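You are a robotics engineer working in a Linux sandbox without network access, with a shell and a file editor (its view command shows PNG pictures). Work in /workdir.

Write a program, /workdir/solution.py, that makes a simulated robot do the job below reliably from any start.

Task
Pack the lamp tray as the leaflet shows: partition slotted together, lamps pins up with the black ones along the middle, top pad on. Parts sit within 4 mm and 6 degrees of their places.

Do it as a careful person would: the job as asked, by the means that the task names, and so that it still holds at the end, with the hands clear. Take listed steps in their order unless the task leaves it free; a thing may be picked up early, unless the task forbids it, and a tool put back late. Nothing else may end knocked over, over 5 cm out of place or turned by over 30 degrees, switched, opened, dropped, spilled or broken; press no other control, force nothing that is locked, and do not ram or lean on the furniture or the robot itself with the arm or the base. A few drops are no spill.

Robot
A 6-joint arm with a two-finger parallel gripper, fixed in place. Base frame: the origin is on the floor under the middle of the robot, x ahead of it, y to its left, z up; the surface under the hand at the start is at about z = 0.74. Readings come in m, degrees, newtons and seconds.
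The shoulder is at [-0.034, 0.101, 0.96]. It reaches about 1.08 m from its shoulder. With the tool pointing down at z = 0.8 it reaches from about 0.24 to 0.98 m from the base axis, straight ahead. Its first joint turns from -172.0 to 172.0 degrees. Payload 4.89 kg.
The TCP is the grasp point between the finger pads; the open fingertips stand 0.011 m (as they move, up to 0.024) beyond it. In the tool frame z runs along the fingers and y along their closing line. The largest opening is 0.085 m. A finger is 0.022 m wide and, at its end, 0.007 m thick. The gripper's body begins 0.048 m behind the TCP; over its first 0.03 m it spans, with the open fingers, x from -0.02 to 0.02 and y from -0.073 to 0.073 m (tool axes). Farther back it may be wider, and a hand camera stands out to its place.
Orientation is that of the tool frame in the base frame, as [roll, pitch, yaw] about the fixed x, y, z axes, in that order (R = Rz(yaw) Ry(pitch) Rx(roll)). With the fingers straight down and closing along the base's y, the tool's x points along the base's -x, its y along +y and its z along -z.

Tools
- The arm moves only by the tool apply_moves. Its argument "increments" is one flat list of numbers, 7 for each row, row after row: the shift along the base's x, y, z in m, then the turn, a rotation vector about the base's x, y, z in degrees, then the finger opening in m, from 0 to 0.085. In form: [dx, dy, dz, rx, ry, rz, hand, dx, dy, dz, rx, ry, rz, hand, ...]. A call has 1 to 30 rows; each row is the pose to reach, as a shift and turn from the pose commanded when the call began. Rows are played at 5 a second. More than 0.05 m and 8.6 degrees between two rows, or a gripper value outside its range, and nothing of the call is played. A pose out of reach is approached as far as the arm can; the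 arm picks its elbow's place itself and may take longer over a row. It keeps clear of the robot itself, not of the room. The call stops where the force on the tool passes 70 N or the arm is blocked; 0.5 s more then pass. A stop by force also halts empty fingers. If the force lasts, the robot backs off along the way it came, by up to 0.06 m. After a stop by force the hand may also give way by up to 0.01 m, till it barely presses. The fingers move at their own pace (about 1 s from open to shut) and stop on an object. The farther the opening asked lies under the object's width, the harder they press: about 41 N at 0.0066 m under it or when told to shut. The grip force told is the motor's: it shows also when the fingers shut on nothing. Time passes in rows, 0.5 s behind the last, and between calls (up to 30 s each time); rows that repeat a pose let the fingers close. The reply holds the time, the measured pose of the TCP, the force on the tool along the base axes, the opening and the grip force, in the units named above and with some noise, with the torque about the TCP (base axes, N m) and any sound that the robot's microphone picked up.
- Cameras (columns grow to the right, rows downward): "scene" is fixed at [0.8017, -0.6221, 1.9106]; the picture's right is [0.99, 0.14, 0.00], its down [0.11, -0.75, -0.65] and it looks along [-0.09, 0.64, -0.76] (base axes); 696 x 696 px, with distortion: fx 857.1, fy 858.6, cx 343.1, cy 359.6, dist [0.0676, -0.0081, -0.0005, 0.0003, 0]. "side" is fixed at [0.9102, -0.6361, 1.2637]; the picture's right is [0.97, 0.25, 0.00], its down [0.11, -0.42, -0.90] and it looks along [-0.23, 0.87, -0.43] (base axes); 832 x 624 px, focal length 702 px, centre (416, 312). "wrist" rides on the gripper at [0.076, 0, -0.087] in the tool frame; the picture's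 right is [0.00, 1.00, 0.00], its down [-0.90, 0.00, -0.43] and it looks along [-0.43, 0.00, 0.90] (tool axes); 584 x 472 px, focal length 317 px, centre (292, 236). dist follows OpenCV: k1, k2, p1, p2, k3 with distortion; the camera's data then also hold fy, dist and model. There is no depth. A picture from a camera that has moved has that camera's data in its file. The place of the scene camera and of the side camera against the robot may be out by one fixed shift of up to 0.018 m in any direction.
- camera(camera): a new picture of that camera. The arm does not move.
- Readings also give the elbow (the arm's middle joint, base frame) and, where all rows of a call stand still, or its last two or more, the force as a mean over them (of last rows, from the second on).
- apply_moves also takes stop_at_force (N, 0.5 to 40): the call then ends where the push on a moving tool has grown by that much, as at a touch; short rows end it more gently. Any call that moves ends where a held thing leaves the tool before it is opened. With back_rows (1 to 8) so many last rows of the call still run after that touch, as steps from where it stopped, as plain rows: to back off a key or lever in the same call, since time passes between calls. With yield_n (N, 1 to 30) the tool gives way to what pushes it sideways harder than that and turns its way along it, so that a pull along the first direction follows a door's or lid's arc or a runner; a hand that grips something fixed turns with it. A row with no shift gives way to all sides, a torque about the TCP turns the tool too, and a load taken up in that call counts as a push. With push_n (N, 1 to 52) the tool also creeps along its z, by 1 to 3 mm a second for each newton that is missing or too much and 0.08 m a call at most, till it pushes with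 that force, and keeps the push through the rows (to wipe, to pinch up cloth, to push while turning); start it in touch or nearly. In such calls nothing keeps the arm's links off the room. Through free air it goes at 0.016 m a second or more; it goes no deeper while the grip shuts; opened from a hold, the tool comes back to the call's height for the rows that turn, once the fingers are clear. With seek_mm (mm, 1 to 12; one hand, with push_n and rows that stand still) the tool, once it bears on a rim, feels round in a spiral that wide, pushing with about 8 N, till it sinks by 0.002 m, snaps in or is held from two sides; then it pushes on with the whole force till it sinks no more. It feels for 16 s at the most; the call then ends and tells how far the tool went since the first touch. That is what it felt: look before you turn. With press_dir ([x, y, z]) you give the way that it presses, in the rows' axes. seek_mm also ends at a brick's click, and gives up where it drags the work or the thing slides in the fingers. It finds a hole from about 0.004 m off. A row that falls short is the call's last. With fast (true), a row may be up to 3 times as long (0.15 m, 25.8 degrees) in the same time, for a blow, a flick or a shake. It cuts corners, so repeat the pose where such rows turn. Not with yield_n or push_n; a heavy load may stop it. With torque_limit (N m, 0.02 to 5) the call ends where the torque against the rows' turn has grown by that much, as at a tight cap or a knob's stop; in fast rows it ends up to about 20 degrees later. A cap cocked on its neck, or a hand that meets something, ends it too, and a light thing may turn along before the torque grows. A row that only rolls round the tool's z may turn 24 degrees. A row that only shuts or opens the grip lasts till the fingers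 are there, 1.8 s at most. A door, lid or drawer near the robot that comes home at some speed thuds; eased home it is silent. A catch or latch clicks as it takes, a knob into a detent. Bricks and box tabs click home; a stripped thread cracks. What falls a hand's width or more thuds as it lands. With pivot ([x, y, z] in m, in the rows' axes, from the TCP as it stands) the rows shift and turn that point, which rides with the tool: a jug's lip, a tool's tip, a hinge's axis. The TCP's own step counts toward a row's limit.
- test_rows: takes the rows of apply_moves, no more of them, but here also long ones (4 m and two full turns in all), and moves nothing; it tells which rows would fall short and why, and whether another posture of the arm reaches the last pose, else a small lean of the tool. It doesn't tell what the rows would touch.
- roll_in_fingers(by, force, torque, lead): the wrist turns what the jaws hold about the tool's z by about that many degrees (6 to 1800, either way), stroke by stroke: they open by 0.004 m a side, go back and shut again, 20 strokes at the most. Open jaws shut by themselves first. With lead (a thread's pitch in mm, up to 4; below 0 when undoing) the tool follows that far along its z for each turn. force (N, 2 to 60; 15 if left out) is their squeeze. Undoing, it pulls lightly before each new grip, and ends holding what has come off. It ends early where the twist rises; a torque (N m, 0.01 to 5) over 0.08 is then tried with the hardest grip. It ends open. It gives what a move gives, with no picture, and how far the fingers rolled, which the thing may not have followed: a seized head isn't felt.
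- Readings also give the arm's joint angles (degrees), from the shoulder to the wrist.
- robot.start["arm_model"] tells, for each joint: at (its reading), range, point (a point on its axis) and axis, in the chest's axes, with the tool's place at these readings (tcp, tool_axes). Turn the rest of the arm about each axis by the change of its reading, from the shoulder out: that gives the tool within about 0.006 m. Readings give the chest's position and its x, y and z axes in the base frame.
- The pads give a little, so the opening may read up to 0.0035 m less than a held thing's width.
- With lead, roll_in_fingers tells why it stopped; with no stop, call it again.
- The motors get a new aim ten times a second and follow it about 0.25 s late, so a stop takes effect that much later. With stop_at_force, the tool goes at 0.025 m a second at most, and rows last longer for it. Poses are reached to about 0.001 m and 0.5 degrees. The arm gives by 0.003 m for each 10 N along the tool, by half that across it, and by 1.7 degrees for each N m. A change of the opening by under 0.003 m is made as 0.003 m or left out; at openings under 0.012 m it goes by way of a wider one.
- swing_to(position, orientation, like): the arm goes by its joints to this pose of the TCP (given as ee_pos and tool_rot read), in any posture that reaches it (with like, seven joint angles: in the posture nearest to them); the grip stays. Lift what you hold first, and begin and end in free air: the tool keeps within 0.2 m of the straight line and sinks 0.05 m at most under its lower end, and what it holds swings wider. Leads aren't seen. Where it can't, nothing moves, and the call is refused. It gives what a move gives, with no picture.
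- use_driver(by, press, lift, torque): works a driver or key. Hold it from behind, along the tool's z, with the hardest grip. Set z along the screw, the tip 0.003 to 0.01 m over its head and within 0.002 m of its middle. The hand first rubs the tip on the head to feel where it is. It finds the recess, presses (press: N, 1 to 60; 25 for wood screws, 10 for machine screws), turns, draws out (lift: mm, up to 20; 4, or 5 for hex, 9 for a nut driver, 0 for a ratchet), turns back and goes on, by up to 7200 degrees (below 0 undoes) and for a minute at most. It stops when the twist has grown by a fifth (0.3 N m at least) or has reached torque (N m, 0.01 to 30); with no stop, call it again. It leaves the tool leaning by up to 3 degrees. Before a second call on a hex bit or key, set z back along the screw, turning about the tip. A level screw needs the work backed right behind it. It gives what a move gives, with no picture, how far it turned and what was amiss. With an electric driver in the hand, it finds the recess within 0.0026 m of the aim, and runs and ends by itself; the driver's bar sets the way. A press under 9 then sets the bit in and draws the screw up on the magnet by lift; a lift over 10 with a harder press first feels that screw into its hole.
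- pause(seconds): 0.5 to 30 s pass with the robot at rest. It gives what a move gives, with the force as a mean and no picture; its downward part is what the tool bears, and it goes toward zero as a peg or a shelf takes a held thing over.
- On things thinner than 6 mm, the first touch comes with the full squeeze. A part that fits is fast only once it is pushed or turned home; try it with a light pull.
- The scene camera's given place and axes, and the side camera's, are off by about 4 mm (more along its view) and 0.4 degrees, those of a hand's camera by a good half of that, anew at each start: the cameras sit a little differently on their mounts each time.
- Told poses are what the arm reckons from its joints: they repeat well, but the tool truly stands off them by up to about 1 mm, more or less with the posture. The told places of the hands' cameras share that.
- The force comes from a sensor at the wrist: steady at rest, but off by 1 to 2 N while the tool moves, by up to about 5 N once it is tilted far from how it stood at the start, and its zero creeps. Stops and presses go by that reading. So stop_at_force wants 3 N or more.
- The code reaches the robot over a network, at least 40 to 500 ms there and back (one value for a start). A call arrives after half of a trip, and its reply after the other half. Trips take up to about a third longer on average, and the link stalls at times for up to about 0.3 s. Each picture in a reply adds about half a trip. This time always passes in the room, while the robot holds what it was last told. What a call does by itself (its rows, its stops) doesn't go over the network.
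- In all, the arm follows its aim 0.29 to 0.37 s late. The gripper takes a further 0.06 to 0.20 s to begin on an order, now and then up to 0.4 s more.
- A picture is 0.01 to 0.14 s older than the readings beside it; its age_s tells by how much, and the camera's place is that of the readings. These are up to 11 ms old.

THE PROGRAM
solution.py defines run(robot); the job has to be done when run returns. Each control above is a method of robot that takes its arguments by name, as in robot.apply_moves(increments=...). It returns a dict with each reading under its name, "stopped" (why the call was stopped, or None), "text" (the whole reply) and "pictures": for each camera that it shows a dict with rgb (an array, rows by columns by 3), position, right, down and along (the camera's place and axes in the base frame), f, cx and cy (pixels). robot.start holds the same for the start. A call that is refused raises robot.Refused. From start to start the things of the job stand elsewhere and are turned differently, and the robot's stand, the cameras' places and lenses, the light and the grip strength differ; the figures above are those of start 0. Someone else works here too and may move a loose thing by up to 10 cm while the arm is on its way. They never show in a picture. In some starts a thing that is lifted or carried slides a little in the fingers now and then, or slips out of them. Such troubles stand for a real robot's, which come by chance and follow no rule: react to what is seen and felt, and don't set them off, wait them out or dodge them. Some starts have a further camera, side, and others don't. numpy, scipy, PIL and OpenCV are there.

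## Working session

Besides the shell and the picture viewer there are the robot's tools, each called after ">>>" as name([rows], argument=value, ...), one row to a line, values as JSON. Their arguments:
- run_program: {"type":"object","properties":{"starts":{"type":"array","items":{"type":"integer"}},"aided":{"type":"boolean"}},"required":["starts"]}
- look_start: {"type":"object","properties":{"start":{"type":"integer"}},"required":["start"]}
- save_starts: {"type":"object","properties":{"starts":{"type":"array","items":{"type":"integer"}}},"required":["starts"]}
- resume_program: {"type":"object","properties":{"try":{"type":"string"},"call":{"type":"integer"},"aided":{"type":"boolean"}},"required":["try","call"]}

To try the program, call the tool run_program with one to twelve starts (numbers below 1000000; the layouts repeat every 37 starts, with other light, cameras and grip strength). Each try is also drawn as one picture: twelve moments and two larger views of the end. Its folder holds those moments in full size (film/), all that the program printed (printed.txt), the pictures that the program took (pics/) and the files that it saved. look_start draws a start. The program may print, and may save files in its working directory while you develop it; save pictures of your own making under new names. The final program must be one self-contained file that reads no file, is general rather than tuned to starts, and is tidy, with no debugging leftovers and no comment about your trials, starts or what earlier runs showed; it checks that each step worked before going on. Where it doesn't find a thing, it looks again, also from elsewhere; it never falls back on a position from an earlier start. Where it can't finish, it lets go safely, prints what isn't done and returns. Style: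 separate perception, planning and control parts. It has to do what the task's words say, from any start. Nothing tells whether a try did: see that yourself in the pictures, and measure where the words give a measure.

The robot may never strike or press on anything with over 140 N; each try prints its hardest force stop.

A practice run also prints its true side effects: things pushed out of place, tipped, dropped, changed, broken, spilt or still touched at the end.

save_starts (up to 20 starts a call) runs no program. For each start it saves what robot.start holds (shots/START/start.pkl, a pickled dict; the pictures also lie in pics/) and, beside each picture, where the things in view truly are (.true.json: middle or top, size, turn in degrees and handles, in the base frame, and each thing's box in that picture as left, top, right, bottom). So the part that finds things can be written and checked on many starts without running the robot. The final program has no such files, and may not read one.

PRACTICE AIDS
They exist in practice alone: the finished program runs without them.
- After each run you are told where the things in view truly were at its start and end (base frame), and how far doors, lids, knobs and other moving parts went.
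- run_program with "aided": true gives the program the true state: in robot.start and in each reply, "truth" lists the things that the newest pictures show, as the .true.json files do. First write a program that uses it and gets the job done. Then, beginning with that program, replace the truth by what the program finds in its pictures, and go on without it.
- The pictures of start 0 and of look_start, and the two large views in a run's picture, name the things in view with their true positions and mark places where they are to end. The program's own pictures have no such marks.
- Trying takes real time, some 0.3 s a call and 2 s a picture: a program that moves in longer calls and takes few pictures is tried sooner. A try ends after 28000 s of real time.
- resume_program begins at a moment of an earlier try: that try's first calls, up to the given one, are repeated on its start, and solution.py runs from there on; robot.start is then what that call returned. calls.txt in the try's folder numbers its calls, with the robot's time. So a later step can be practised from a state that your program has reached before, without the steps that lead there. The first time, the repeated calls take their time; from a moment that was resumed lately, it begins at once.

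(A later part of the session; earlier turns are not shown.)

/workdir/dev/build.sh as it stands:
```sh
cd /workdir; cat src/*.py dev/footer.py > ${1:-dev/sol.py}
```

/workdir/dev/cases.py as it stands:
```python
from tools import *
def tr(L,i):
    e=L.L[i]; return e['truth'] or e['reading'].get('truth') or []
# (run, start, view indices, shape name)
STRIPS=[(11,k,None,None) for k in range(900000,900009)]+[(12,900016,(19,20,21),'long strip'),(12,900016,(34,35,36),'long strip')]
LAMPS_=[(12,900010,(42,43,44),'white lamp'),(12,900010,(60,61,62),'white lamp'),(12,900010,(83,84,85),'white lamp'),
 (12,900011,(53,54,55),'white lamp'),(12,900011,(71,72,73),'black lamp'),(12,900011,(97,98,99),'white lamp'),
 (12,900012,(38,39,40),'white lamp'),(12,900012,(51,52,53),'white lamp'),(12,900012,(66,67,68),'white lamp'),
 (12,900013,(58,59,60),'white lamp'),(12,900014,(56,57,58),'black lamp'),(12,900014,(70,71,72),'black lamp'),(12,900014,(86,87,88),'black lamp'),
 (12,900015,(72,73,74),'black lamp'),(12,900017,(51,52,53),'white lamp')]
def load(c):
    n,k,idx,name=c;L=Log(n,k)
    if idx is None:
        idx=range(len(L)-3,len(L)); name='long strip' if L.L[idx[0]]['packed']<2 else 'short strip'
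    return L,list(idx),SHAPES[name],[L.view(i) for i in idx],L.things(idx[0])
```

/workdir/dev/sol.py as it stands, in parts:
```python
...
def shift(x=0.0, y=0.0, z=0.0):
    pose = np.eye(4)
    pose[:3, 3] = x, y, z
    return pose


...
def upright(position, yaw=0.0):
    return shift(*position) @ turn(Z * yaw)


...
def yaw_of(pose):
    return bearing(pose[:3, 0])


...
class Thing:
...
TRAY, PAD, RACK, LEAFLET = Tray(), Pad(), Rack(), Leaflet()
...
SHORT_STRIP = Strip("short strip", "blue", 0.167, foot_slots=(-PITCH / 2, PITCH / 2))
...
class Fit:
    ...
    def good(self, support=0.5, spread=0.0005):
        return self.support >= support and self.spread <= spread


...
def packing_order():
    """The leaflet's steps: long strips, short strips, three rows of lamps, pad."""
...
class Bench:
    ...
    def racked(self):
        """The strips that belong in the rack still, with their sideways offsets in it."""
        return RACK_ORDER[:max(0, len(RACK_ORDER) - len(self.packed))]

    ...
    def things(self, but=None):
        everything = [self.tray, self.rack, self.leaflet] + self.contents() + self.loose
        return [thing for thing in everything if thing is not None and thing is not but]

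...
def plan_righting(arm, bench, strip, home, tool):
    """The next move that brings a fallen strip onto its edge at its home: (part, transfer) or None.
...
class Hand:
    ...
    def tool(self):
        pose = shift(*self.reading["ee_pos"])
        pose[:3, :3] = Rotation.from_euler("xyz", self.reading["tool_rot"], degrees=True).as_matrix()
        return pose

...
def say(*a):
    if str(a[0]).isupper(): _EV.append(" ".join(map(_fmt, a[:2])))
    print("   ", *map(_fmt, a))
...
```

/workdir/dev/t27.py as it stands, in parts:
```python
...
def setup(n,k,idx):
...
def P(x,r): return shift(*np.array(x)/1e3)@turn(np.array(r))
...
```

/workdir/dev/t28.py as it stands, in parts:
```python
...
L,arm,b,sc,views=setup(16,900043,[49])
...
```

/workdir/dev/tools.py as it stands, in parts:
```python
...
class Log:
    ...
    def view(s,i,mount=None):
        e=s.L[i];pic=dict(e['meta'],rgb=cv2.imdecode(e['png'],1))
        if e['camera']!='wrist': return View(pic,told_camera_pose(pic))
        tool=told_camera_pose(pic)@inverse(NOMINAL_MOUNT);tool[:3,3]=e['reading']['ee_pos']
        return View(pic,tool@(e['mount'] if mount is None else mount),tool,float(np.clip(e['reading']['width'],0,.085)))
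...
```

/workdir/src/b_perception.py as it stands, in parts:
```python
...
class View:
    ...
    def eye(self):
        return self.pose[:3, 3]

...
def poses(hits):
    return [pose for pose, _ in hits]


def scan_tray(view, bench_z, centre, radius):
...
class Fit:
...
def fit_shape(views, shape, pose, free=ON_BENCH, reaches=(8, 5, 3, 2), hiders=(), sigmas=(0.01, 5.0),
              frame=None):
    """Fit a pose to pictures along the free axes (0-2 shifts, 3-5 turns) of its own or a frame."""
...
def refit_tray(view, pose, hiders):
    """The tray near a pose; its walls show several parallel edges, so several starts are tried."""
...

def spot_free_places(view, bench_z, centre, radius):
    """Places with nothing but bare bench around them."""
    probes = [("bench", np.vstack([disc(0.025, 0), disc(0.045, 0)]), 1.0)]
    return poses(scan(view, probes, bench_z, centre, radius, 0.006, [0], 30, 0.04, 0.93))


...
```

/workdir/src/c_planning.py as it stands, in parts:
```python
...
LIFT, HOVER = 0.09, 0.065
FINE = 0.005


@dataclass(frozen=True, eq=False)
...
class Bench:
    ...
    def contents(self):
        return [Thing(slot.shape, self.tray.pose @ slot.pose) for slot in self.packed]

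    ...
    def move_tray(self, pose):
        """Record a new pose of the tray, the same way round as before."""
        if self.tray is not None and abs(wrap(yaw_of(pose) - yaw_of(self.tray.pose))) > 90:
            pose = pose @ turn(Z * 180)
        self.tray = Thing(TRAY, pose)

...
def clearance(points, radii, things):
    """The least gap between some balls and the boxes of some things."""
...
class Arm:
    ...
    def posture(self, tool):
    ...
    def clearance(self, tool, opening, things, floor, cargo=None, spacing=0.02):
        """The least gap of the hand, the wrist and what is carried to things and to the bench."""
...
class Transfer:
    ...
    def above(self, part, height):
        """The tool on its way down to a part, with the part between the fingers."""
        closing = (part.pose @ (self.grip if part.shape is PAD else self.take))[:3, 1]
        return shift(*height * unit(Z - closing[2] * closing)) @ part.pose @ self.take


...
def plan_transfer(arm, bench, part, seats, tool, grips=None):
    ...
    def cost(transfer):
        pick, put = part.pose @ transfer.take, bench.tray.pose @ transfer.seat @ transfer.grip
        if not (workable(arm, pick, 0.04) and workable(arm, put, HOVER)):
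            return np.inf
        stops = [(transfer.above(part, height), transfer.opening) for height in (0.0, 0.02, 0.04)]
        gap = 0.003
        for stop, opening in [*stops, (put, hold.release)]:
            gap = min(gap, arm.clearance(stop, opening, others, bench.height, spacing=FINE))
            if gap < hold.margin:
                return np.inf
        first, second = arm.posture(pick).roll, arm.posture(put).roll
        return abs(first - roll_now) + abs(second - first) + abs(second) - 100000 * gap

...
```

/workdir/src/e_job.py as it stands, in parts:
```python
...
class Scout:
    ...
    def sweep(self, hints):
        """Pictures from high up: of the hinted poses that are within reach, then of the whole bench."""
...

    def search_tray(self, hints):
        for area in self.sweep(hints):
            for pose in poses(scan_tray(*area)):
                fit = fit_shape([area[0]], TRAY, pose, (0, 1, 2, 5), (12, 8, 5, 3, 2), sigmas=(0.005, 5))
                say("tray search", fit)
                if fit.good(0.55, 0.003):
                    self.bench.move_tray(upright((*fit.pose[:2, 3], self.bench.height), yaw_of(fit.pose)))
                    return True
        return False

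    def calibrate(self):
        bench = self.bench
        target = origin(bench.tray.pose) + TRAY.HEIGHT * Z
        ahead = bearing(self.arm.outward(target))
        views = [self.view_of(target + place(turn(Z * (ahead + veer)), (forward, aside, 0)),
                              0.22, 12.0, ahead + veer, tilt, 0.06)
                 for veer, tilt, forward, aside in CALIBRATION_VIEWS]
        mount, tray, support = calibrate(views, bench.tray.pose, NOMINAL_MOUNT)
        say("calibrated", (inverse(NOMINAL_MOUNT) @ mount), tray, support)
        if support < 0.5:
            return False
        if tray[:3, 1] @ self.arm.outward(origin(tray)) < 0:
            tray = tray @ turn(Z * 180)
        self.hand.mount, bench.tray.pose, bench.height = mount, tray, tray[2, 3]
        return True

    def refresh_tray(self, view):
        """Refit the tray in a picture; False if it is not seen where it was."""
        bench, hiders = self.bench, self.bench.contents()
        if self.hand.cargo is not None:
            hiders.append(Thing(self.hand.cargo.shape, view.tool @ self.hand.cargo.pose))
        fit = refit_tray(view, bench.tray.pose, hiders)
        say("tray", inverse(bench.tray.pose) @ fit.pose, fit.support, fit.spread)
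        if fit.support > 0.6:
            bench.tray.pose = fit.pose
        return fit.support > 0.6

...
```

```bash
cd /workdir && python3 - <<'E'
import re
p='src/c_planning.py'; s=open(p).read()
old=s[s.index("        stops = [(transfer.above(part, height), transfer.opening) for height in (0.0, 0.02, 0.04)]"):s.index("        first, second = arm.posture(pick).roll")]
new='''        stops = [(transfer.above(part, height), transfer.opening, spare) for height, spare in DESCENT]
        gap = 0.003
        for stop, opening, spare in [*stops, (put, hold.release, 0.0)]:
            gap = min(gap, arm.clearance(stop, opening, others, bench.height, spacing=FINE) - spare)
            if gap < hold.margin:
                return np.inf
'''
s=s.replace(old,new)
s=s.replace("FINE = 0.005\n","FINE = 0.005\nDESCENT = ((0.0, 0.0), (0.015, 0.0), (0.03, 0.004), (0.06, 0.01))  # height over a grip, room to spare\n")
open(p,'w').write(s)

p='src/e_job.py'; s=open(p).read()
old=s[s.index("    def search_tray(self, hints):"):s.index("    def calibrate(self):")]
new='''    def search_tray(self, hints):
        for area in self.sweep(hints):
            fit = locate_tray(*area, self.bench.contents(), self.cargo_in(area[0]))
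            say("tray search", fit)
            if fit.good(0.55, 0.003):
                self.bench.move_tray(upright((*fit.pose[:2, 3], self.bench.height), yaw_of(fit.pose)))
                return True
        return False

'''
s=s.replace(old,new)
open(p,'w').write(s)
E
cat dev/t27.py; cat dev/t28.py; cat dev/tools.py; grep -n "tray search" -B3 -A8 runs/016_start900043/printed.txt | head -60
```

```text
from cases import *
def setup(n,k,idx):
    L=Log(n,k);s,_=start(k%37);arm=Arm(s);th=L.things(idx[-1]);b=Bench(th[0].pose[2,3])
    b.tray=th[0];b.leaflet=[t for t in th if t.shape is LEAFLET][0];b.rack=([t for t in th if t.shape is RACK]+[None])[0]
    b.packed=packing_order()[:L.L[idx[-1]]['packed']]
    b.loose=[t for t in th if t.shape not in (TRAY,RACK,LEAFLET) and distance(t.pose,b.tray.pose)>.11]
    views=[L.view(i) for i in idx]
    class H: pass
    h=H();h.arm=arm;h.tool=views[0].tool
    return L,arm,b,Scout(h,b),views
def P(x,r): return shift(*np.array(x)/1e3)@turn(np.array(r))
if __name__=='__main__':
  for k,idx,name,pose in ((900021,range(124,130),'white',P([670.7,291.3,799.0],[-98.7,-45.4,-103.4])),(900023,range(161,167),'black',P([522.1,398.0,766.3],[-101.7,76.5,73.9]))):
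    L,arm,b,sc,views=setup(13,k,list(idx));lamp=Thing(LAMPS[name],pose)
    pl=sc.free_places(views,origin(pose));print(k,len(pl),'lean',lean_of(pose),'neck',place(pose,(0,0,.043)),b.height)
    dh=bearing(-pose[2,:3]);R=[]
    for h in range(0,360,15):
        for t in range(-88,89,8):
            tool=pose@grip_on(lamp.shape,dh+h,t,.005*np.sin(np.radians(t)))
            if 180-lean_of(tool)<70: R.append((round(1e3*arm.clearance(tool,.034,b.things(),b.height),1),round(1e3*arm.clearance(tool,.028,b.things(),b.height),1),h,t,workable(arm,tool,.04),round(arm.posture(tool).roll)))
    print(sorted(R)[::-1][:8])
from t27 import *
L,arm,b,sc,views=setup(16,900043,[49])
part=Thing(SHORT_STRIP,P([847.8,-91.0,755.4],[-0.3,127.8,114.2]));take=P([-65.0,27.5,30.5],[137.4,5.5,14.4])
t=Transfer(take,take,None,.059)
print([fmt(x) for x in b.things()])
rows=arm.route(views[0].tool,t.above(part,.06),.08,b)+[t.above(part,h) for h in (.04,.02,0)]
for r in rows[-16:]:
    print(np.round(origin(r),3),round(180-lean_of(r)),round(arm.posture(r).roll),'tray gap',round(1e3*arm.clearance(r,.059,[b.tray],0)),'balls',[round(1e3*clearance(p[None],0,[b.tray])) for p in np.vstack([place(r,arm.BODY[:,:3]),arm.posture(r).joints])])
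import subprocess;subprocess.run(['bash','/workdir/dev/build.sh'])
import pickle,json,time,re,glob
from sol import *
from mont import mont
np.set_printoptions(precision=4,suppress=True,linewidth=200)
def start(i):
    s=pickle.load(open(f'/workdir/shots/{i}/start.pkl','rb'));t=json.load(open(f'/workdir/shots/{i}/pics/000_scene.true.json'))['things']
    return s,t
def canvas(v,k=1): return cv2.resize(np.clip(v.rgb,0,255).astype(np.uint8),None,fx=k,fy=k,interpolation=cv2.INTER_CUBIC)
def dots(im,v,P,col=(255,0,0),k=1):
    for u in v.project(P):
        if abs(u).max()<2000: cv2.circle(im,tuple(np.round(((u+.5)*k-.5)*16).astype(int).tolist()),8,col,-1,cv2.LINE_AA,4)
def draw(im,v,shape,pose,col=(255,0,0),k=1):
    dots(im,v,place(pose,shape.outline(place(inverse(pose),v.eye))[:,:3]),col,k)
SHAPES={s.name:s for s in (TRAY,PAD,RACK,LEAFLET,LONG_STRIP,SHORT_STRIP,*LAMPS.values())}
from sol import _fmt as fmt
class Log:
    def __init__(s,n,k="*"):
        s.dir=glob.glob(f'/workdir/runs/{n:03d}_start{k}')[0];s.L=pickle.load(open(s.dir+'/log.pkl','rb'))
    def __len__(s): return len(s.L)
    def view(s,i,mount=None):
        e=s.L[i];pic=dict(e['meta'],rgb=cv2.imdecode(e['png'],1))
        if e['camera']!='wrist': return View(pic,told_camera_pose(pic))
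        tool=told_camera_pose(pic)@inverse(NOMINAL_MOUNT);tool[:3,3]=e['reading']['ee_pos']
        return View(pic,tool@(e['mount'] if mount is None else mount),tool,float(np.clip(e['reading']['width'],0,.085)))
    def things(s,i): return [Thing(SHAPES[n],p) for n,p in s.L[i]['things'] or []]
    def cargo(s,i):
        c=s.L[i]['cargo'];return c and Thing(SHAPES[c[0]],c[1])
    def show(s,idx,out='v/a.png',cols=3,scale=1,overlay=False):
        ims=[]
        for i in idx:
            v=s.view(i);im=canvas(v)
            if overlay:
                for t in s.things(i):
                    if len(t.shape.edges) or isinstance(t.shape,Lamp): draw(im,v,t.shape,t.pose)
                c=s.cargo(i)
                if c and v.tool is not None: draw(im,v,c.shape,v.tool@c.pose,(0,255,255))
            ims.append(im)
        mont(ims,'/workdir/'+out,cols,scale,labels=list(idx))
1-PIC 0 call 1 scene t 0.0
2-PIC 1 call 3 wrist t 5.0
3:    tray search Fit([791.0 98.8 742.0 | 0.0 0.0 134.5] 0.92 0.07mm)
4-PIC 2 call 5 wrist t 9.5
5-PIC 3 call 7 wrist t 13.3
6-PIC 4 call 9 wrist t 16.9
7-PIC 5 call 11 wrist t 19.7
8-PIC 6 call 13 wrist t 23.4
9-PIC 7 call 15 wrist t 27.2
10-    calibrated [-1.5 0.4 2.5 | 0.1 0.0 0.1] [792.1 97.6 739.9 | 0.0 0.0 134.4] 0.7956
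11-PIC 8 call 17 scene t 32.4
--
118-    tray [2.9 -9.1 0.0 | 0.0 0.0 -0.6] 0.4490 0.0004
119-PIC 58 call 204 scene t 496.9
120-PIC 59 call 206 wrist t 501.7
121:    tray search Fit([781.3 94.8 739.7 | 0.0 0.0 133.3] 0.57 0.58mm)
122-PIC 60 call 208 wrist t 504.2
123-    tray [0.2 -0.1 0.0 | 0.0 0.0 0.1] 0.4305 0.0026
124-PIC 61 call 210 scene t 509.1
125-PIC 62 call 212 wrist t 513.9
126:    tray search Fit([767.1 109.9 739.8 | 0.0 0.0 133.4] 0.98 0.07mm)
127-PIC 63 call 214 wrist t 516.0
128-    tray [-0.0 -0.1 0.0 | 0.0 0.0 -0.0] 0.9966 0.0000
129-    lowered 0.0005 (0.3000 -0.1000 0.3000) (0.0000 0.0500 -0.0200)
130-PIC 64 call 226 wrist t 544.6
131-    tray [0.1 0.2 0.0 | 0.0 0.0 0.0] 0.9898 0.0001
132-    packed short strip [0.0 0.0 -1.5 | -0.0 -0.5 0.0] 0.9718
133-PIC 65 call 228 wrist t 548.5
134-    rack [945.6 -152.7 739.9 | 0.0 0.0 -51.0] (0.8667)
```

```bash
cd /workdir && python3 - <<'E'
p='src/b_perception.py'; s=open(p).read()
s=s.replace('''def spot_free_places(view''','''def locate_tray(view, bench_z, centre, radius, contents, hiders):
    """The tray anywhere in an area; its contents, given in its frame, look much like its walls."""
    def attempt(pose):
        inside = [Thing(thing.shape, pose @ thing.pose) for thing in contents]
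        return fit_shape([view], TRAY, pose, (0, 1, 2, 5), (12, 8, 5, 3, 2), inside + hiders, (0.005, 5))

    offsets = 0.012 * np.arange(-2, 3) if contents else [0.0]
    fits = [attempt(pose @ shift(x)) for pose in poses(scan_tray(view, bench_z, centre, radius))
            for x in offsets]
    return max(fits, key=lambda fit: fit.support * fit.good(0, 0.003), default=Fit(np.eye(4)))


def spot_free_places(view''')
open(p,'w').write(s)
p='src/e_job.py'; s=open(p).read()
s=s.replace("fit = locate_tray(*area, self.bench.contents(), self.cargo_in(area[0]))","fit = locate_tray(*area, self.bench.packed, self.cargo_in(area[0]))")
old=s[s.index("    def refresh_tray(self, view):"):s.index("        say(\"tray\", inverse")]
new='''    def cargo_in(self, view):
        cargo = self.hand.cargo
        return [] if cargo is None else [Thing(cargo.shape, view.tool @ cargo.pose)]

    def refresh_tray(self, view):
        """Refit the tray in a picture; False if it is not seen where it was."""
        bench = self.bench
        fit = refit_tray(view, bench.tray.pose, bench.contents() + self.cargo_in(view))
'''
s=s.replace(old,new)
open(p,'w').write(s)
E
cat > dev/t30.py <<'E'
from t27 import *
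L=Log(16,900043)
for i in (59,62):
    v=L.view(i);t0=time.time()
    c=L.cargo(i)
    f=locate_tray(v,.7398,np.array([.79,.1,.74]),.4,packing_order()[:L.L[i]['packed']],[Thing(c.shape,v.tool@c.pose)] if c else [])
    print(fmt(f),time.time()-t0)
L,arm,b,sc,views=setup(16,900043,[49])
part=Thing(SHORT_STRIP,P([847.8,-91.0,755.4],[-0.3,127.8,114.2]))
t0=time.time();r=plan_righting(arm,b,part,b.rack.pose@shift(0,b.racked[-1][1],RACK.FLOOR),views[0].tool);print(r[0].shape,fmt(r[1].take),r[1].opening,time.time()-t0)
for h in (0,.015,.03,.06): print(arm.clearance(r[1].above(r[0],h),r[1].opening,b.things(),b.height,spacing=FINE))
E
cd dev && python3 t30.py; cd ..; grep -h -E "SCOOP|PROP" runs/01[56]_*/printed.txt | grep -v SUMMARY | head -40; grep -l -E "SCOOP|PROP" runs/01[56]_*/printed.txt
```

```text
Fit([767.0 110.0 739.7 | 0.0 0.0 133.3] 0.98 0.08mm) 0.4419574737548828
Fit([767.1 109.9 739.8 | 0.0 0.0 133.4] 0.99 0.07mm) 0.6051506996154785
<sol.FlatStrip object at 0x7f30228f9fd0> [-44.8 0.0 25.5 | 179.0 -0.0 18.8] 0.043 0.6893422603607178
0.0014203542309377546
0.016294319249739203
0.03119915813786387
0.05073252545877812
    PROP long strip [863.6 -9.5 761.3 | -0.1 -0.1 122.5] [0.0 0.0 23.5 | 0.0 180.0 0.0] [100.7 -66.2 48.0 | 0.0 0.0 45.0]
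    PROP long strip [862.7 -9.9 761.2 | -0.3 -0.3 122.5] [0.0 0.0 23.5 | 0.0 180.0 0.0] [100.7 -66.2 48.0 | 0.0 0.0 45.0]
    SCOOP long strip [767.7 131.7 789.5 | 89.4 -0.6 -0.5] [-45.0 19.6 34.0 | 0.0 173.9 -46.6] [254.1 -97.1 8.0 | 0.0 0.0 -12.4]
    SCOOP short strip [830.9 58.3 790.0 | -88.9 -15.6 15.9] [-9.9 -24.5 33.7 | -141.3 9.8 -30.0] [303.6 -117.4 8.0 | 0.0 0.0 0.9]
    SCOOP short strip [847.8 -91.0 755.4 | -0.3 127.8 114.2] [-65.0 27.5 30.5 | 137.4 5.5 14.4] [285.4 -97.2 8.0 | 0.0 0.0 -5.0]
    SCOOP short strip [737.2 11.0 788.5 | 20.4 -115.0 -110.5] [9.9 24.5 33.7 | -10.3 -149.2 48.5] [250.8 -147.4 8.0 | 0.0 0.0 -5.0]
    SCOOP short strip [761.3 -181.0 762.9 | 88.5 -19.6 -19.5] [-60.0 19.6 34.0 | 0.0 173.9 -46.6] [245.7 -214.7 8.0 | 0.0 0.0 -4.9]
    SCOOP short strip [722.7 -43.0 762.4 | 88.5 -20.1 -20.1] [-45.0 19.6 34.0 | 0.0 173.9 -46.6] [288.0 -162.5 8.0 | 0.0 0.0 1.4]
runs/016_start900041/printed.txt
runs/016_start900042/printed.txt
runs/016_start900043/printed.txt
runs/016_start900044/printed.txt
runs/016_start900045/printed.txt
```

```bash
cd /workdir && cat > dev/t31.py <<'E'
from t27 import *
for k in range(900041,900046):
    last=0
    for line in open(f'/workdir/runs/016_start{k}/printed.txt'):
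        if line.startswith('PIC'): last=int(line.split()[1])
        m=re.match(r'\s+SCOOP (\w+ strip) \[([^\]]*)\]',line)
        if m:
            x=[float(a) for a in m[2].replace('|','').split()]
            L,arm,b,sc,views=setup(16,k,[last]);part=Thing(SHAPES[m[1]],P(x[:3],x[3:]))
            t0=time.time();r=plan_righting(arm,b,part,b.rack.pose@shift(0,b.racked[-1][1],RACK.FLOOR),views[0].tool)
            print(k,m[1],r and (type(r[0].shape).__name__,fmt(r[1].take),r[1].opening),round(time.time()-t0,1))
E
cd dev && python3 t31.py; cd ..; echo '{"slots": [[5,8,11,14,17],[6,9,12,15,17],[7,10,13,16,17]], "share":[0.1,0.8]}' > dev/inject.json; bash dev/build.sh solution.py
```

```text
900041 long strip ('Strip', '[-45.0 19.6 34.0 | 0.0 173.9 -46.6]', np.float64(0.049)) 0.3
900042 short strip ('Strip', '[-9.9 -24.5 33.7 | -141.3 9.8 -30.0]', np.float64(0.054)) 0.2
900043 short strip ('FlatStrip', '[-44.8 0.0 25.5 | 179.0 -0.0 18.8]', 0.043) 0.6
900044 short strip ('Strip', '[9.9 24.5 33.7 | -10.3 -149.2 48.5]', np.float64(0.054)) 0.3
900044 short strip ('Strip', '[-60.0 19.6 34.0 | 0.0 173.9 -46.6]', np.float64(0.049)) 0.6
900045 short strip ('Strip', '[-45.0 19.6 34.0 | 0.0 173.9 -46.6]', np.float64(0.049)) 0.3
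```

>>> run_program(starts=[900050,900051,900052,900053,900054,900055], aided=true)

```text
start 900050: the program ran to its end; ended at 995 s after 458 calls; force stops 0; side effects: none; picture: runs/017_start900050/film.png
truly, at the start (base frame, m): lamp tray middle [0.758, 0.2, 0.764], turned 40.0 degrees; long partition strip middle [0.861, -0.065, 0.766], turned -43.0 degrees; long partition strip middle [0.884, -0.04, 0.766], turned -43.0 degrees; short partition strip middle [0.792, -0.14, 0.766], turned -43.0 degrees; short partition strip middle [0.815, -0.115, 0.766], turned -43.0 degrees; short partition strip middle [0.838, -0.09, 0.766], turned -43.0 degrees; white spot lamp middle [0.529, 0.178, 0.769], turned 52.0 degrees; white spot lamp middle [0.324, 0.302, 0.769], turned -124.0 degrees; white spot lamp middle [0.666, 0.036, 0.769], turned -117.0 degrees; white spot lamp middle [0.558, 0.428, 0.769], turned -59.0 degrees; black spot lamp middle [0.455, 0.249, 0.769], turned -103.0 degrees; black spot lamp middle [0.374, 0.423, 0.769], turned 153.0 degrees; black spot lamp middle [0.556, 0.31, 0.769], turned 70.0 degrees; black spot lamp middle [0.625, 0.47, 0.769], turned -125.0 degrees; white spot lamp middle [0.486, 0.387, 0.769], turned 141.0 degrees; white spot lamp middle [0.457, 0.467, 0.769], turned 40.0 degrees
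truly, at the end (base frame, m): lamp tray middle [0.758, 0.2, 0.764], turned 40.0 degrees; long partition strip middle [0.74, 0.222, 0.762], turned 40.0 degrees; long partition strip middle [0.776, 0.178, 0.762], turned 40.0 degrees; short partition strip middle [0.715, 0.164, 0.762], turned -50.0 degrees; short partition strip middle [0.802, 0.237, 0.762], turned -50.0 degrees; short partition strip middle [0.758, 0.2, 0.762], turned -50.0 degrees; white spot lamp middle [0.816, 0.174, 0.773], turned 38.0 degrees; white spot lamp middle [0.304, 0.311, 0.769], turned -104.0 degrees; white spot lamp middle [0.859, 0.21, 0.773], turned -138.0 degrees; white spot lamp middle [0.772, 0.138, 0.773], turned -141.0 degrees; black spot lamp middle [0.735, 0.182, 0.773], turned -140.0 degrees; black spot lamp middle [0.692, 0.146, 0.773], turned 41.0 degrees; black spot lamp middle [0.823, 0.254, 0.773], turned 38.0 degrees; black spot lamp middle [0.779, 0.219, 0.773], turned -140.0 degrees; white spot lamp middle [0.787, 0.299, 0.773], turned 40.0 degrees; white spot lamp middle [0.744, 0.262, 0.773], turned 39.0 degrees
                                                                                                                                                                                                                                                                                                                                                                                                                                                                                                                                                                                                                                                                                                                                                                                                                                                                                                                                                                                                                                                                                                                                                                                                                                                                                                                 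                                                                                                                                                                                                                                                                                                                                                                                                                                                                                                                                                                                                                                                                                                                                                                                                                                                                                                                                              
SUMMARY packed 16 events ['INJECT white lamp', 'SLIPPED white lamp 182 221', 'AGAIN white lamp', 'INJECT black lamp', 'SLIPPED black lamp 91 294', 'AGAIN black lamp', 'INJECT white lamp', 'SLIPPED white lamp 149 214', 'AGAIN white lamp', 'INJECT white lamp', 'SLIPPED white lamp 91 347']
cpu 53.592205075 calls 458 pics 103

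start 900051: the program ran to its end; ended at 2598 s after 990 calls; force stops 0; side effects: none; picture: runs/017_start900051/film.png
truly, at the start (base frame, m): lamp tray middle [0.734, 0.065, 0.764], turned -38.0 degrees; long partition strip middle [0.915, -0.206, 0.766], turned -47.0 degrees; long partition strip middle [0.94, -0.183, 0.766], turned -47.0 degrees; short partition strip middle [0.84, -0.275, 0.766], turned -47.0 degrees; short partition strip middle [0.865, -0.252, 0.766], turned -47.0 degrees; short partition strip middle [0.89, -0.229, 0.766], turned -47.0 degrees; white spot lamp middle [0.497, 0.101, 0.769], turned 138.0 degrees; white spot lamp middle [0.361, 0.219, 0.769], turned 6.0 degrees; white spot lamp middle [0.822, 0.216, 0.769], turned -96.0 degrees; white spot lamp middle [0.47, 0.239, 0.769], turned -161.0 degrees; black spot lamp middle [0.419, 0.137, 0.769], turned -24.0 degrees; black spot lamp middle [0.62, 0.258, 0.769], turned -152.0 degrees; black spot lamp middle [0.54, 0.015, 0.769], turned -56.0 degrees; black spot lamp middle [0.679, 0.478, 0.769], turned 103.0 degrees; white spot lamp middle [0.637, -0.066, 0.769], turned 38.0 degrees; white spot lamp middle [0.574, 0.18, 0.769], turned -157.0 degrees
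truly, at the end (base frame, m): lamp tray middle [0.734, 0.065, 0.764], turned -38.0 degrees; long partition strip middle [0.717, 0.041, 0.762], turned -38.0 degrees; long partition strip middle [0.751, 0.087, 0.762], turned -38.0 degrees; short partition strip middle [0.779, 0.029, 0.762], turned 53.0 degrees; short partition strip middle [0.689, 0.099, 0.762], turned 54.0 degrees; short partition strip middle [0.734, 0.065, 0.762], turned 54.0 degrees; white spot lamp middle [0.836, 0.057, 0.773], turned 141.0 degrees; white spot lamp middle [0.721, 0.002, 0.773], turned -36.0 degrees; white spot lamp middle [0.745, 0.127, 0.773], turned -38.0 degrees; white spot lamp middle [0.631, 0.072, 0.773], turned 144.0 degrees; black spot lamp middle [0.756, 0.046, 0.773], turned 142.0 degrees; black spot lamp middle [0.71, 0.082, 0.773], turned 143.0 degrees; black spot lamp middle [0.666, 0.117, 0.773], turned -38.0 degrees; black spot lamp middle [0.801, 0.012, 0.773], turned 142.0 degrees; white spot lamp middle [0.701, 0.162, 0.773], turned 141.0 degrees; white spot lamp middle [0.791, 0.092, 0.773], turned 141.0 degrees
                                                                                                                                                                                                                                                                                                                                                                                                                                                                                                                                                                                                                                                                                                                                                                                                                                                                                                                                                                                                                                                                                                                                                                                                                                                                                                            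                                                                                                                                                                                                                                                                                                                                                                                                                                                                                                                                                                                                                                                                                                                     
SUMMARY packed 16 events ['INJECT white lamp', 'SLIPPED white lamp 185 117', 'RESCUE white lamp 0 782', 'AGAIN white lamp', 'INJECT white lamp', 'SLIPPED white lamp 196 104', 'AGAIN white lamp', 'INJECT black lamp', 'SLIPPED black lamp 221 172', 'RESCUE black lamp 57 771', 'AGAIN black lamp', 'INJECT white lamp', 'SLIPPED white lamp 137 246', 'AGAIN white lamp', 'SEARCH white lamp', 'AGAIN white lamp', 'SEARCH white lamp', 'AGAIN white lamp', 'SEARCH white lamp', 'AGAIN white lamp', 'SEARCH white lamp']
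cpu 408.326241475 calls 990 pics 332

start 900052: the program ran to its end; ended at 385 s after 179 calls; force stops 0; side effects: none; picture: runs/017_start900052/film.png
truly, at the start (base frame, m): lamp tray middle [0.761, 0.063, 0.764], turned -46.0 degrees; long partition strip middle [0.9, -0.198, 0.766], turned -33.0 degrees; long partition strip middle [0.918, -0.17, 0.766], turned -33.0 degrees; short partition strip middle [0.845, -0.284, 0.766], turned -33.0 degrees; short partition strip middle [0.863, -0.255, 0.766], turned -33.0 degrees; short partition strip middle [0.881, -0.227, 0.766], turned -33.0 degrees; white spot lamp middle [0.495, 0.225, 0.769], turned 38.0 degrees; white spot lamp middle [0.378, 0.146, 0.769], turned -86.0 degrees; white spot lamp middle [0.496, 0.088, 0.769], turned -158.0 degrees; white spot lamp middle [0.568, 0.174, 0.769], turned -73.0 degrees; black spot lamp middle [0.623, -0.046, 0.769], turned -150.0 degrees; black spot lamp middle [0.696, 0.299, 0.769], turned -60.0 degrees; black spot lamp middle [0.719, 0.412, 0.769], turned 134.0 degrees; black spot lamp middle [0.634, 0.365, 0.769], turned 131.0 degrees; white spot lamp middle [0.447, 0.305, 0.769], turned 17.0 degrees; white spot lamp middle [0.616, 0.249, 0.769], turned -12.0 degrees
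truly, at the end (base frame, m): lamp tray middle [0.761, 0.063, 0.764], turned -46.0 degrees; long partition strip middle [0.74, 0.044, 0.762], turned -46.0 degrees; long partition strip middle [0.782, 0.082, 0.762], turned -46.0 degrees; short partition strip middle [0.8, 0.022, 0.762], turned 43.0 degrees; short partition strip middle [0.722, 0.104, 0.762], turned 42.0 degrees; short partition strip middle [0.761, 0.063, 0.762], turned 43.0 degrees; white spot lamp middle [0.495, 0.225, 0.769], turned 38.0 degrees; white spot lamp middle [0.378, 0.146, 0.769], turned -86.0 degrees; white spot lamp middle [0.496, 0.088, 0.769], turned -158.0 degrees; white spot lamp middle [0.748, 0.162, 0.773], turned -45.0 degrees; black spot lamp middle [0.623, -0.046, 0.769], turned -150.0 degrees; black spot lamp middle [0.696, 0.299, 0.769], turned -60.0 degrees; black spot lamp middle [0.719, 0.412, 0.769], turned 134.0 degrees; black spot lamp middle [0.634, 0.365, 0.769], turned 131.0 degrees; white spot lamp middle [0.447, 0.305, 0.769], turned 17.0 degrees; white spot lamp middle [0.641, 0.33, 0.757], turned -77.0 degrees
                                                                                                                                                                                                                                                                                                                                                                                                                                                                                                                                                                                                                                                                                                                                                                                                                                                                                                                                                                                                                                                                                                                                                                                                                                                                                                              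                                                                                                                                                                                                                                                                                                                                                                                                                                                                                                                                                                                                                                                                                                                                                                                                                                                                                                                                                                                                                                                                                                                                                                      
SUMMARY packed 6 events ['INJECT white lamp', 'SLIPPED white lamp 144 131']
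cpu 26.492598998 calls 179 pics 46

start 900053: the program ran to its end; ended at 1543 s after 629 calls; force stops 0; side effects: none; picture: runs/017_start900053/film.png
truly, at the start (base frame, m): lamp tray middle [0.796, 0.039, 0.764], turned -46.0 degrees; long partition strip middle [0.908, -0.213, 0.766], turned -46.0 degrees; long partition strip middle [0.932, -0.189, 0.766], turned -46.0 degrees; short partition strip middle [0.835, -0.284, 0.766], turned -46.0 degrees; short partition strip middle [0.859, -0.26, 0.766], turned -46.0 degrees; short partition strip middle [0.884, -0.237, 0.766], turned -46.0 degrees; white spot lamp middle [0.547, 0.021, 0.769], turned 0.0 degrees; white spot lamp middle [0.393, 0.098, 0.769], turned 120.0 degrees; white spot lamp middle [0.751, -0.18, 0.769], turned -167.0 degrees; white spot lamp middle [0.723, 0.238, 0.769], turned -113.0 degrees; black spot lamp middle [0.515, 0.108, 0.769], turned -160.0 degrees; black spot lamp middle [0.46, 0.23, 0.769], turned 5.0 degrees; black spot lamp middle [0.625, 0.119, 0.769], turned 43.0 degrees; black spot lamp middle [0.642, 0.453, 0.769], turned 78.0 degrees; white spot lamp middle [0.672, -0.049, 0.769], turned -72.0 degrees; white spot lamp middle [0.568, 0.26, 0.769], turned 173.0 degrees
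truly, at the end (base frame, m): lamp tray middle [0.795, 0.039, 0.764], turned -46.0 degrees; long partition strip middle [0.776, 0.019, 0.762], turned -46.0 degrees; long partition strip middle [0.816, 0.059, 0.762], turned -46.0 degrees; short partition strip middle [0.835, -0.002, 0.762], turned 45.0 degrees; short partition strip middle [0.757, 0.08, 0.762], turned 46.0 degrees; short partition strip middle [0.796, 0.039, 0.762], turned 45.0 degrees; white spot lamp middle [0.895, 0.016, 0.773], turned -45.0 degrees; white spot lamp middle [0.814, -0.062, 0.773], turned 134.0 degrees; white spot lamp middle [0.777, 0.14, 0.773], turned 133.0 degrees; white spot lamp middle [0.856, 0.056, 0.773], turned -46.0 degrees; black spot lamp middle [0.775, 0.059, 0.773], turned -46.0 degrees; black spot lamp middle [0.815, 0.018, 0.773], turned -45.0 degrees; black spot lamp middle [0.737, 0.101, 0.773], turned -45.0 degrees; black spot lamp middle [0.854, -0.023, 0.773], turned -47.0 degrees; white spot lamp middle [0.816, 0.098, 0.773], turned -44.0 degrees; white spot lamp middle [0.735, 0.019, 0.773], turned 134.0 degrees
                                                                                                                                                                                                                                                                                                                                                                                                                                                                                                                                                                                                                                                                                                                                                                                                                                                                                                                                                                                                                                                                                                                                                                                                                                                                                                          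                                                                                                                                                                                                                                                                                                                                                                                                                                                                                                                                                                                                                                                                                                                                                                                                        
SUMMARY packed 18 events ['INJECT white lamp', 'SLIPPED white lamp 200 101', 'RESCUE white lamp 64 765', 'AGAIN white lamp', 'INJECT black lamp', 'SLIPPED black lamp 178 143', 'RESCUE black lamp 1 744', 'AGAIN black lamp', 'INJECT white lamp', 'SLIPPED white lamp 152 158', 'AGAIN white lamp', 'INJECT white lamp', 'SLIPPED white lamp 319 170', 'AGAIN white lamp', 'INJECT top pad', 'SLIPPED top pad 163 191', 'REGRIP top pad']
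cpu 145.691769946 calls 629 pics 158

start 900054: the program ran to its end; ended at 1590 s after 622 calls; force stops 0; side effects: none; picture: runs/017_start900054/film.png
truly, at the start (base frame, m): lamp tray middle [0.825, 0.231, 0.764], turned -45.0 degrees; long partition strip middle [0.938, -0.034, 0.766], turned -41.0 degrees; long partition strip middle [0.96, -0.008, 0.766], turned -41.0 degrees; short partition strip middle [0.871, -0.111, 0.766], turned -41.0 degrees; short partition strip middle [0.893, -0.085, 0.766], turned -41.0 degrees; short partition strip middle [0.915, -0.06, 0.766], turned -41.0 degrees; white spot lamp middle [0.715, 0.114, 0.769], turned 81.0 degrees; white spot lamp middle [0.439, 0.35, 0.769], turned -180.0 degrees; white spot lamp middle [0.653, 0.312, 0.769], turned -45.0 degrees; white spot lamp middle [0.622, 0.425, 0.769], turned -82.0 degrees; black spot lamp middle [0.555, 0.225, 0.769], turned 92.0 degrees; black spot lamp middle [0.504, 0.425, 0.769], turned 10.0 degrees; black spot lamp middle [0.621, 0.16, 0.769], turned 137.0 degrees; black spot lamp middle [0.776, 0.599, 0.769], turned -123.0 degrees; white spot lamp middle [0.567, 0.348, 0.769], turned 155.0 degrees; white spot lamp middle [0.566, 0.49, 0.769], turned -166.0 degrees
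truly, at the end (base frame, m): lamp tray middle [0.824, 0.232, 0.764], turned -44.0 degrees; long partition strip middle [0.804, 0.212, 0.762], turned -44.0 degrees; long partition strip middle [0.843, 0.253, 0.762], turned -44.0 degrees; short partition strip middle [0.864, 0.193, 0.762], turned 46.0 degrees; short partition strip middle [0.783, 0.273, 0.762], turned 46.0 degrees; short partition strip middle [0.824, 0.233, 0.762], turned 46.0 degrees; white spot lamp middle [0.802, 0.333, 0.773], turned -46.0 degrees; white spot lamp middle [0.845, 0.132, 0.773], turned 136.0 degrees; white spot lamp middle [0.844, 0.293, 0.773], turned -45.0 degrees; white spot lamp middle [0.926, 0.213, 0.773], turned -44.0 degrees; black spot lamp middle [0.803, 0.253, 0.773], turned 135.0 degrees; black spot lamp middle [0.886, 0.172, 0.773], turned -44.0 degrees; black spot lamp middle [0.763, 0.293, 0.773], turned 136.0 degrees; black spot lamp middle [0.844, 0.212, 0.773], turned -44.0 degrees; white spot lamp middle [0.721, 0.249, 0.773], turned 136.0 degrees; white spot lamp middle [0.805, 0.171, 0.773], turned 137.0 degrees
                                                                                                                                                                                                                                                                                                                                                                                                                                                                                                                                                                                                                                                                                                                                                                                                                                                                                                                                                                                                                                                                                                                                                                                                                                                                                                           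                                                                                                                                                                                                                                                                                                                                                                                                                                                                                                                                                                                                                                                                                                                                                                                                        
SUMMARY packed 18 events ['INJECT white lamp', 'SLIPPED white lamp 177 122', 'RESCUE white lamp 0 780', 'AGAIN white lamp', 'INJECT white lamp', 'SLIPPED white lamp 91 365', 'AGAIN white lamp', 'INJECT black lamp', 'SLIPPED black lamp 169 265', 'AGAIN black lamp', 'INJECT white lamp', 'SLIPPED white lamp 248 114', 'RESCUE white lamp 43 790', 'AGAIN white lamp', 'INJECT top pad', 'SLIPPED top pad 134 226', 'REGRIP top pad']
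cpu 160.163109863 calls 622 pics 154

start 900055: the program ran to its end; ended at 1376 s after 599 calls; force stops 0; side effects: none; picture: runs/017_start900055/film.png
truly, at the start (base frame, m): lamp tray middle [0.785, 0.194, 0.764], turned 137.0 degrees; long partition strip middle [0.859, -0.166, 0.766], turned -48.0 degrees; long partition strip middle [0.884, -0.143, 0.766], turned -48.0 degrees; short partition strip middle [0.784, -0.235, 0.766], turned -48.0 degrees; short partition strip middle [0.809, -0.212, 0.766], turned -48.0 degrees; short partition strip middle [0.834, -0.189, 0.766], turned -48.0 degrees; white spot lamp middle [0.693, -0.062, 0.769], turned 117.0 degrees; white spot lamp middle [0.452, 0.266, 0.769], turned -94.0 degrees; white spot lamp middle [0.379, 0.195, 0.769], turned 76.0 degrees; white spot lamp middle [0.557, 0.325, 0.769], turned -52.0 degrees; black spot lamp middle [0.575, 0.02, 0.769], turned 36.0 degrees; black spot lamp middle [0.47, 0.11, 0.769], turned -180.0 degrees; black spot lamp middle [0.577, 0.211, 0.769], turned -40.0 degrees; black spot lamp middle [0.652, 0.471, 0.769], turned 94.0 degrees; white spot lamp middle [0.645, 0.106, 0.769], turned 133.0 degrees; white spot lamp middle [0.439, 0.402, 0.769], turned 142.0 degrees
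truly, at the end (base frame, m): lamp tray middle [0.786, 0.194, 0.764], turned 137.0 degrees; long partition strip middle [0.767, 0.174, 0.762], turned -43.0 degrees; long partition strip middle [0.806, 0.216, 0.762], turned -43.0 degrees; short partition strip middle [0.828, 0.156, 0.762], turned 47.0 degrees; short partition strip middle [0.745, 0.233, 0.762], turned 47.0 degrees; short partition strip middle [0.786, 0.194, 0.762], turned 47.0 degrees; white spot lamp middle [0.762, 0.294, 0.773], turned 137.0 degrees; white spot lamp middle [0.687, 0.212, 0.773], turned -43.0 degrees; white spot lamp middle [0.81, 0.094, 0.773], turned 137.0 degrees; white spot lamp middle [0.888, 0.178, 0.773], turned -43.0 degrees; black spot lamp middle [0.765, 0.213, 0.773], turned 137.0 degrees; black spot lamp middle [0.848, 0.137, 0.773], turned 137.0 degrees; black spot lamp middle [0.722, 0.252, 0.773], turned -44.0 degrees; black spot lamp middle [0.808, 0.174, 0.773], turned 136.0 degrees; white spot lamp middle [0.805, 0.255, 0.773], turned 136.0 degrees; white spot lamp middle [0.769, 0.133, 0.773], turned -42.0 degrees
                                                                                                                                                                                                                                                                                                                                                                                                                                                                                                                                                                                                                                                                                                                                                                                                                                                                                                                                                                                                                                                                                                                                                                                                                                                                                                            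                                                                                                                                                                                                                                                                                                                                                                                                                                                                                                                                                                                                                                                                                                                                                                                                                                   
SUMMARY packed 18 events ['INJECT white lamp', 'SLIPPED white lamp 89 233', 'AGAIN white lamp', 'INJECT black lamp', 'SLIPPED black lamp 91 162', 'AGAIN black lamp', 'INJECT black lamp', 'SLIPPED black lamp 217 202', 'AGAIN black lamp', 'INJECT white lamp', 'SLIPPED white lamp 328 143', 'RESCUE white lamp 108 767', 'AGAIN white lamp', 'INJECT top pad', 'SLIPPED top pad 189 190', 'REGRIP top pad']
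cpu 143.45899153 calls 599 pics 148
```

```bash
cd /workdir && for k in 900050 900052; do echo == $k; grep -v '^ *$' runs/017_start$k/printed.txt | tail -22 | cut -c1-200; done; echo == 51; grep -n -E "INJECT|SLIPPED|RESCUE|SEARCH|Stopped|stray" runs/017_start900051/printed.txt | cut -c1-170 | head -50
```

```text
== 900050
PIC 94 call 423 wrist t 919.6
    tray [0.1 0.1 0.0 | 0.0 0.0 -0.0] 0.8864 0.0000
    lowered 0.0004 (0.1000 0.0000 -0.2000) (-0.0300 0.0200 0.0000)
PIC 95 call 432 wrist t 938.7
    tray [-0.1 0.1 0.0 | 0.0 0.0 0.0] 0.9803 0.0000
    packed white lamp [0.8 -0.5 0.0 | 0.0 0.0 177.0] 0.5295
PIC 96 call 434 wrist t 942.6
    lamp [323.7 302.0 739.6 | 0.0 0.0 0.0] [323.2 301.7 739.6 | 0.0 0.0 56.0] 0.4961
PIC 97 call 436 wrist t 946.8
    above [0.3 -0.5 0.0 | 0.0 0.0 -0.0] 0.9886 0.0001
    gripped 0.0223
    INJECT white lamp 1 [0.40796832 0.27369088 0.89175337]
    SLIPPED white lamp 91 347 [337.4 297.7 829.5 | 0.3 0.3 55.3]
PIC 98 call 445 wrist t 965.6
PIC 99 call 447 wrist t 970.5
PIC 100 call 449 wrist t 975.4
    stray white lamp 3 0 Fit([199.7 191.0 795.7 | -33.8 -49.0 -49.9] 0.33 0.42mm) 9.9148
PIC 101 call 451 wrist t 982.6
PIC 102 call 453 wrist t 987.2
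Stopped: row 1 steps farther than a row can; nothing moved. Not packed: white lamp, top pad.
SUMMARY packed 16 events ['INJECT white lamp', 'SLIPPED white lamp 182 221', 'AGAIN white lamp', 'INJECT black lamp', 'SLIPPED black lamp 91 294', 'AGAIN black lamp', 'INJECT white lamp', 'SLIPPED whi
cpu 53.592205075 calls 458 pics 103
== 900052
    packed white lamp [-0.7 -0.8 0.0 | 0.0 0.0 177.0] 0.6285
PIC 38 call 157 wrist t 321.1
    lamp [616.2 249.5 739.3 | 0.0 0.0 0.0] [615.9 249.7 739.3 | 0.0 0.0 166.0] 0.6533
PIC 39 call 159 wrist t 324.3
    above [-0.4 -0.1 0.0 | 0.0 0.0 -0.0] 0.9773 0.0001
    gripped 0.0218
    INJECT white lamp 4 [0.75604711 0.14267235 0.89443438]
    SLIPPED white lamp 144 131 [704.0 182.0 832.0 | -0.0 -0.0 148.9]
PIC 40 call 168 wrist t 343.6
    tray [0.4 -0.4 0.0 | 0.0 0.0 -0.1] 0.8318 0.0001
PIC 41 call 170 wrist t 348.6
    tray [0.3 0.2 0.0 | 0.0 0.0 0.1] 0.8631 0.0001
PIC 42 call 172 wrist t 353.9
    tray [-0.5 0.1 0.0 | 0.0 0.0 -0.0] 0.9482 0.0001
    stray white lamp 3 0 Fit([667.8 329.7 762.0 | 4.7 -81.7 15.3] 0.44 0.22mm) 8.4657
PIC 43 call 174 wrist t 362.5
PIC 44 call 176 wrist t 367.8
PIC 45 call 178 wrist t 372.8
    stray white lamp 6 0 Fit([668.8 326.8 766.9 | -141.3 1.6 103.5] 0.70 0.13mm) 13.0901
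Stopped: a white lamp cannot be gripped where it lies. Not packed: white lamp, white lamp, white lamp, black lamp, black lamp, black lamp, black lamp, white lamp, white lamp, white lamp, white lamp, t
SUMMARY packed 6 events ['INJECT white lamp', 'SLIPPED white lamp 144 131']
cpu 26.492598998 calls 179 pics 46
== 51
86:    INJECT white lamp 11 [0.68792234 0.11711436 0.89436378]
87:    SLIPPED white lamp 185 117 [680.1 87.7 833.1 | 0.2 0.2 108.1]
94:    stray white lamp 3 0 Fit([681.4 91.3 781.8 | 0.3 -0.3 27.4] 0.96 0.09mm) 19.4493
101:    stray white lamp 6 0 Fit([681.5 91.1 781.7 | 0.2 0.1 -144.0] 0.90 0.05mm) 29.0050
102:    RESCUE white lamp 0 782 [681.5 91.1 781.7 | 0.2 0.1 -144.0] [0.0 0.0 60.6 | 172.8 -50.5 0.0] [3.3 -138.3 0.0 | -0.0 -0.0 -114.1]
112:    stray white lamp 3 0 Fit([620.8 -182.0 824.2 | 18.6 61.6 -14.6] 0.08 1.19mm) 11.4695
116:    stray white lamp 6 0 Fit([675.4 -244.9 847.4 | 116.9 -13.1 100.1] 0.10 0.28mm) 3.4053
120:    stray white lamp 9 0 Fit([610.9 -203.2 879.6 | -17.6 150.2 11.3] 0.07 0.18mm) 3.5382
162:    INJECT white lamp 10 [0.82927275 0.07456828 0.89578773]
163:    SLIPPED white lamp 196 104 [814.0 107.8 833.3 | 0.1 0.1 -17.8]
170:    stray white lamp 3 0 Fit([865.2 205.9 812.3 | -34.7 60.6 9.3] 0.40 0.38mm) 0.3681
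212:    INJECT black lamp 6 [0.68410824 0.06611148 0.89485021]
213:    SLIPPED black lamp 221 172 [612.9 85.8 832.6 | 0.0 0.0 148.0]
220:    stray black lamp 3 0 Fit([645.8 83.9 771.4 | 62.9 31.4 -116.2] 0.70 0.12mm) 9.4421
227:    stray black lamp 6 0 Fit([645.7 83.4 771.2 | 35.4 -45.1 24.3] 0.66 0.08mm) 16.7466
228:    RESCUE black lamp 57 771 [645.7 83.4 771.2 | 35.4 -45.1 24.3] [12.9 6.0 60.8 | 152.2 33.6 -67.8] [-172.4 -48.7 0.0 | -0.0 -0.0 -152.6]
238:    stray black lamp 3 0 Fit([395.5 -25.6 798.0 | -96.9 -30.9 -66.4] 0.19 1.92mm) 3.9646
242:    stray black lamp 6 0 Fit([397.9 -44.8 825.2 | 89.3 -57.7 75.9] 0.11 0.29mm) 10.3017
246:    stray black lamp 9 0 Fit([395.1 -42.7 817.6 | 67.5 -103.7 93.2] 0.09 0.26mm) 6.4969
288:    INJECT white lamp 5 [0.62245791 0.21285727 0.89266648]
289:    SLIPPED white lamp 137 246 [608.5 256.7 831.3 | 0.1 0.3 32.2]
293:    stray white lamp 3 0 Fit([752.7 332.3 758.9 | -3.4 4.1 -164.8] 0.17 0.30mm) 0.0000
339:    SEARCH white lamp
346:    stray white lamp 3 0 Fit([896.3 189.1 755.9 | -22.9 -74.4 -31.0] 0.62 0.35mm) 0.0000
366:    SEARCH white lamp
373:    stray white lamp 3 0 Fit([885.9 235.5 775.3 | 45.3 -105.7 29.0] 0.25 1.45mm) 0.0000
383:    SEARCH white lamp
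390:    stray white lamp 3 0 Fit([893.0 195.1 752.2 | -16.0 -16.6 106.8] 0.59 0.33mm) 0.0000
410:    SEARCH white lamp
417:    stray white lamp 3 0 Fit([881.7 238.4 792.0 | 50.7 -43.4 101.1] 0.32 0.41mm) 0.0000
424:    stray white lamp 3 0 Fit([528.2 -59.5 840.7 | 130.4 -59.4 101.5] 0.13 1.07mm) 6.7242
428:    stray white lamp 6 0 Fit([528.8 -95.0 873.4 | -165.9 -19.9 -52.5] 0.11 0.18mm) 9.7122
432:    stray white lamp 9 0 Fit([521.9 -89.1 866.6 | -75.6 119.6 -24.0] 0.08 0.23mm) 5.0809
439:    stray white lamp 3 0 Fit([793.7 376.4 812.4 | 50.4 -64.3 63.4] 0.33 0.17mm) 0.0000
446:    stray white lamp 3 0 Fit([1033.6 125.2 808.9 | 4.4 -33.3 50.9] 0.53 2.68mm) 0.6123
450:    stray white lamp 3 0 Fit([516.2 -142.6 863.8 | 31.2 60.1 -19.2] 0.13 0.36mm) 12.3079
454:    stray white lamp 6 0 Fit([472.2 -157.3 823.8 | 165.7 31.1 57.3] 0.05 0.84mm) 2.8831
458:    stray white lamp 9 0 Fit([453.9 -239.2 885.3 | 49.5 -86.8 26.2] 0.12 0.56mm) 9.8403
462:    stray white lamp 3 0 Fit([878.4 191.1 768.6 | -142.8 -36.8 -102.2] 0.78 0.14mm) 0.9926
466:    stray white lamp 3 0 Fit([350.1 95.1 742.9 | 30.2 11.8 109.1] 0.15 0.37mm) 6.2256
470:    stray white lamp 6 0 Fit([359.9 61.7 860.4 | -160.0 -7.2 -69.1] 0.09 0.22mm) 3.3866
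474:    stray white lamp 9 0 Fit([345.3 73.0 840.9 | -60.1 138.5 5.7] 0.06 0.36mm) 0.9486
478:    stray white lamp 3 0 Fit([597.7 -353.1 827.8 | 8.0 74.8 -41.8] 0.09 1.94mm) 6.5538
482:    stray white lamp 6 0 Fit([676.0 -458.9 837.7 | -46.7 -57.9 -33.0] 0.08 0.58mm) 5.1417
486:    stray white lamp 9 0 Fit([571.0 -430.5 821.9 | 1.5 -125.4 54.1] 0.04 0.62mm) 2.3700
490:    stray white lamp 3 0 Fit([983.8 90.0 818.4 | -124.0 57.5 65.5] 0.11 0.63mm) 0.0000
494:    stray white lamp 3 0 Fit([366.2 -120.4 850.6 | -35.8 -70.1 -63.0] 0.16 0.40mm) 11.8564
498:    stray white lamp 6 0 Fit([280.0 -101.0 799.5 | -59.3 51.4 141.3] 0.08 0.40mm) 8.8700
502:    stray white lamp 9 0 Fit([275.0 -110.3 823.0 | -47.8 -97.5 -61.2] 0.07 0.26mm) 4.4456
506:    stray white lamp 3 0 Fit([373.8 -127.3 854.1 | 15.8 64.4 -34.8] 0.09 1.56mm) 11.0668
```

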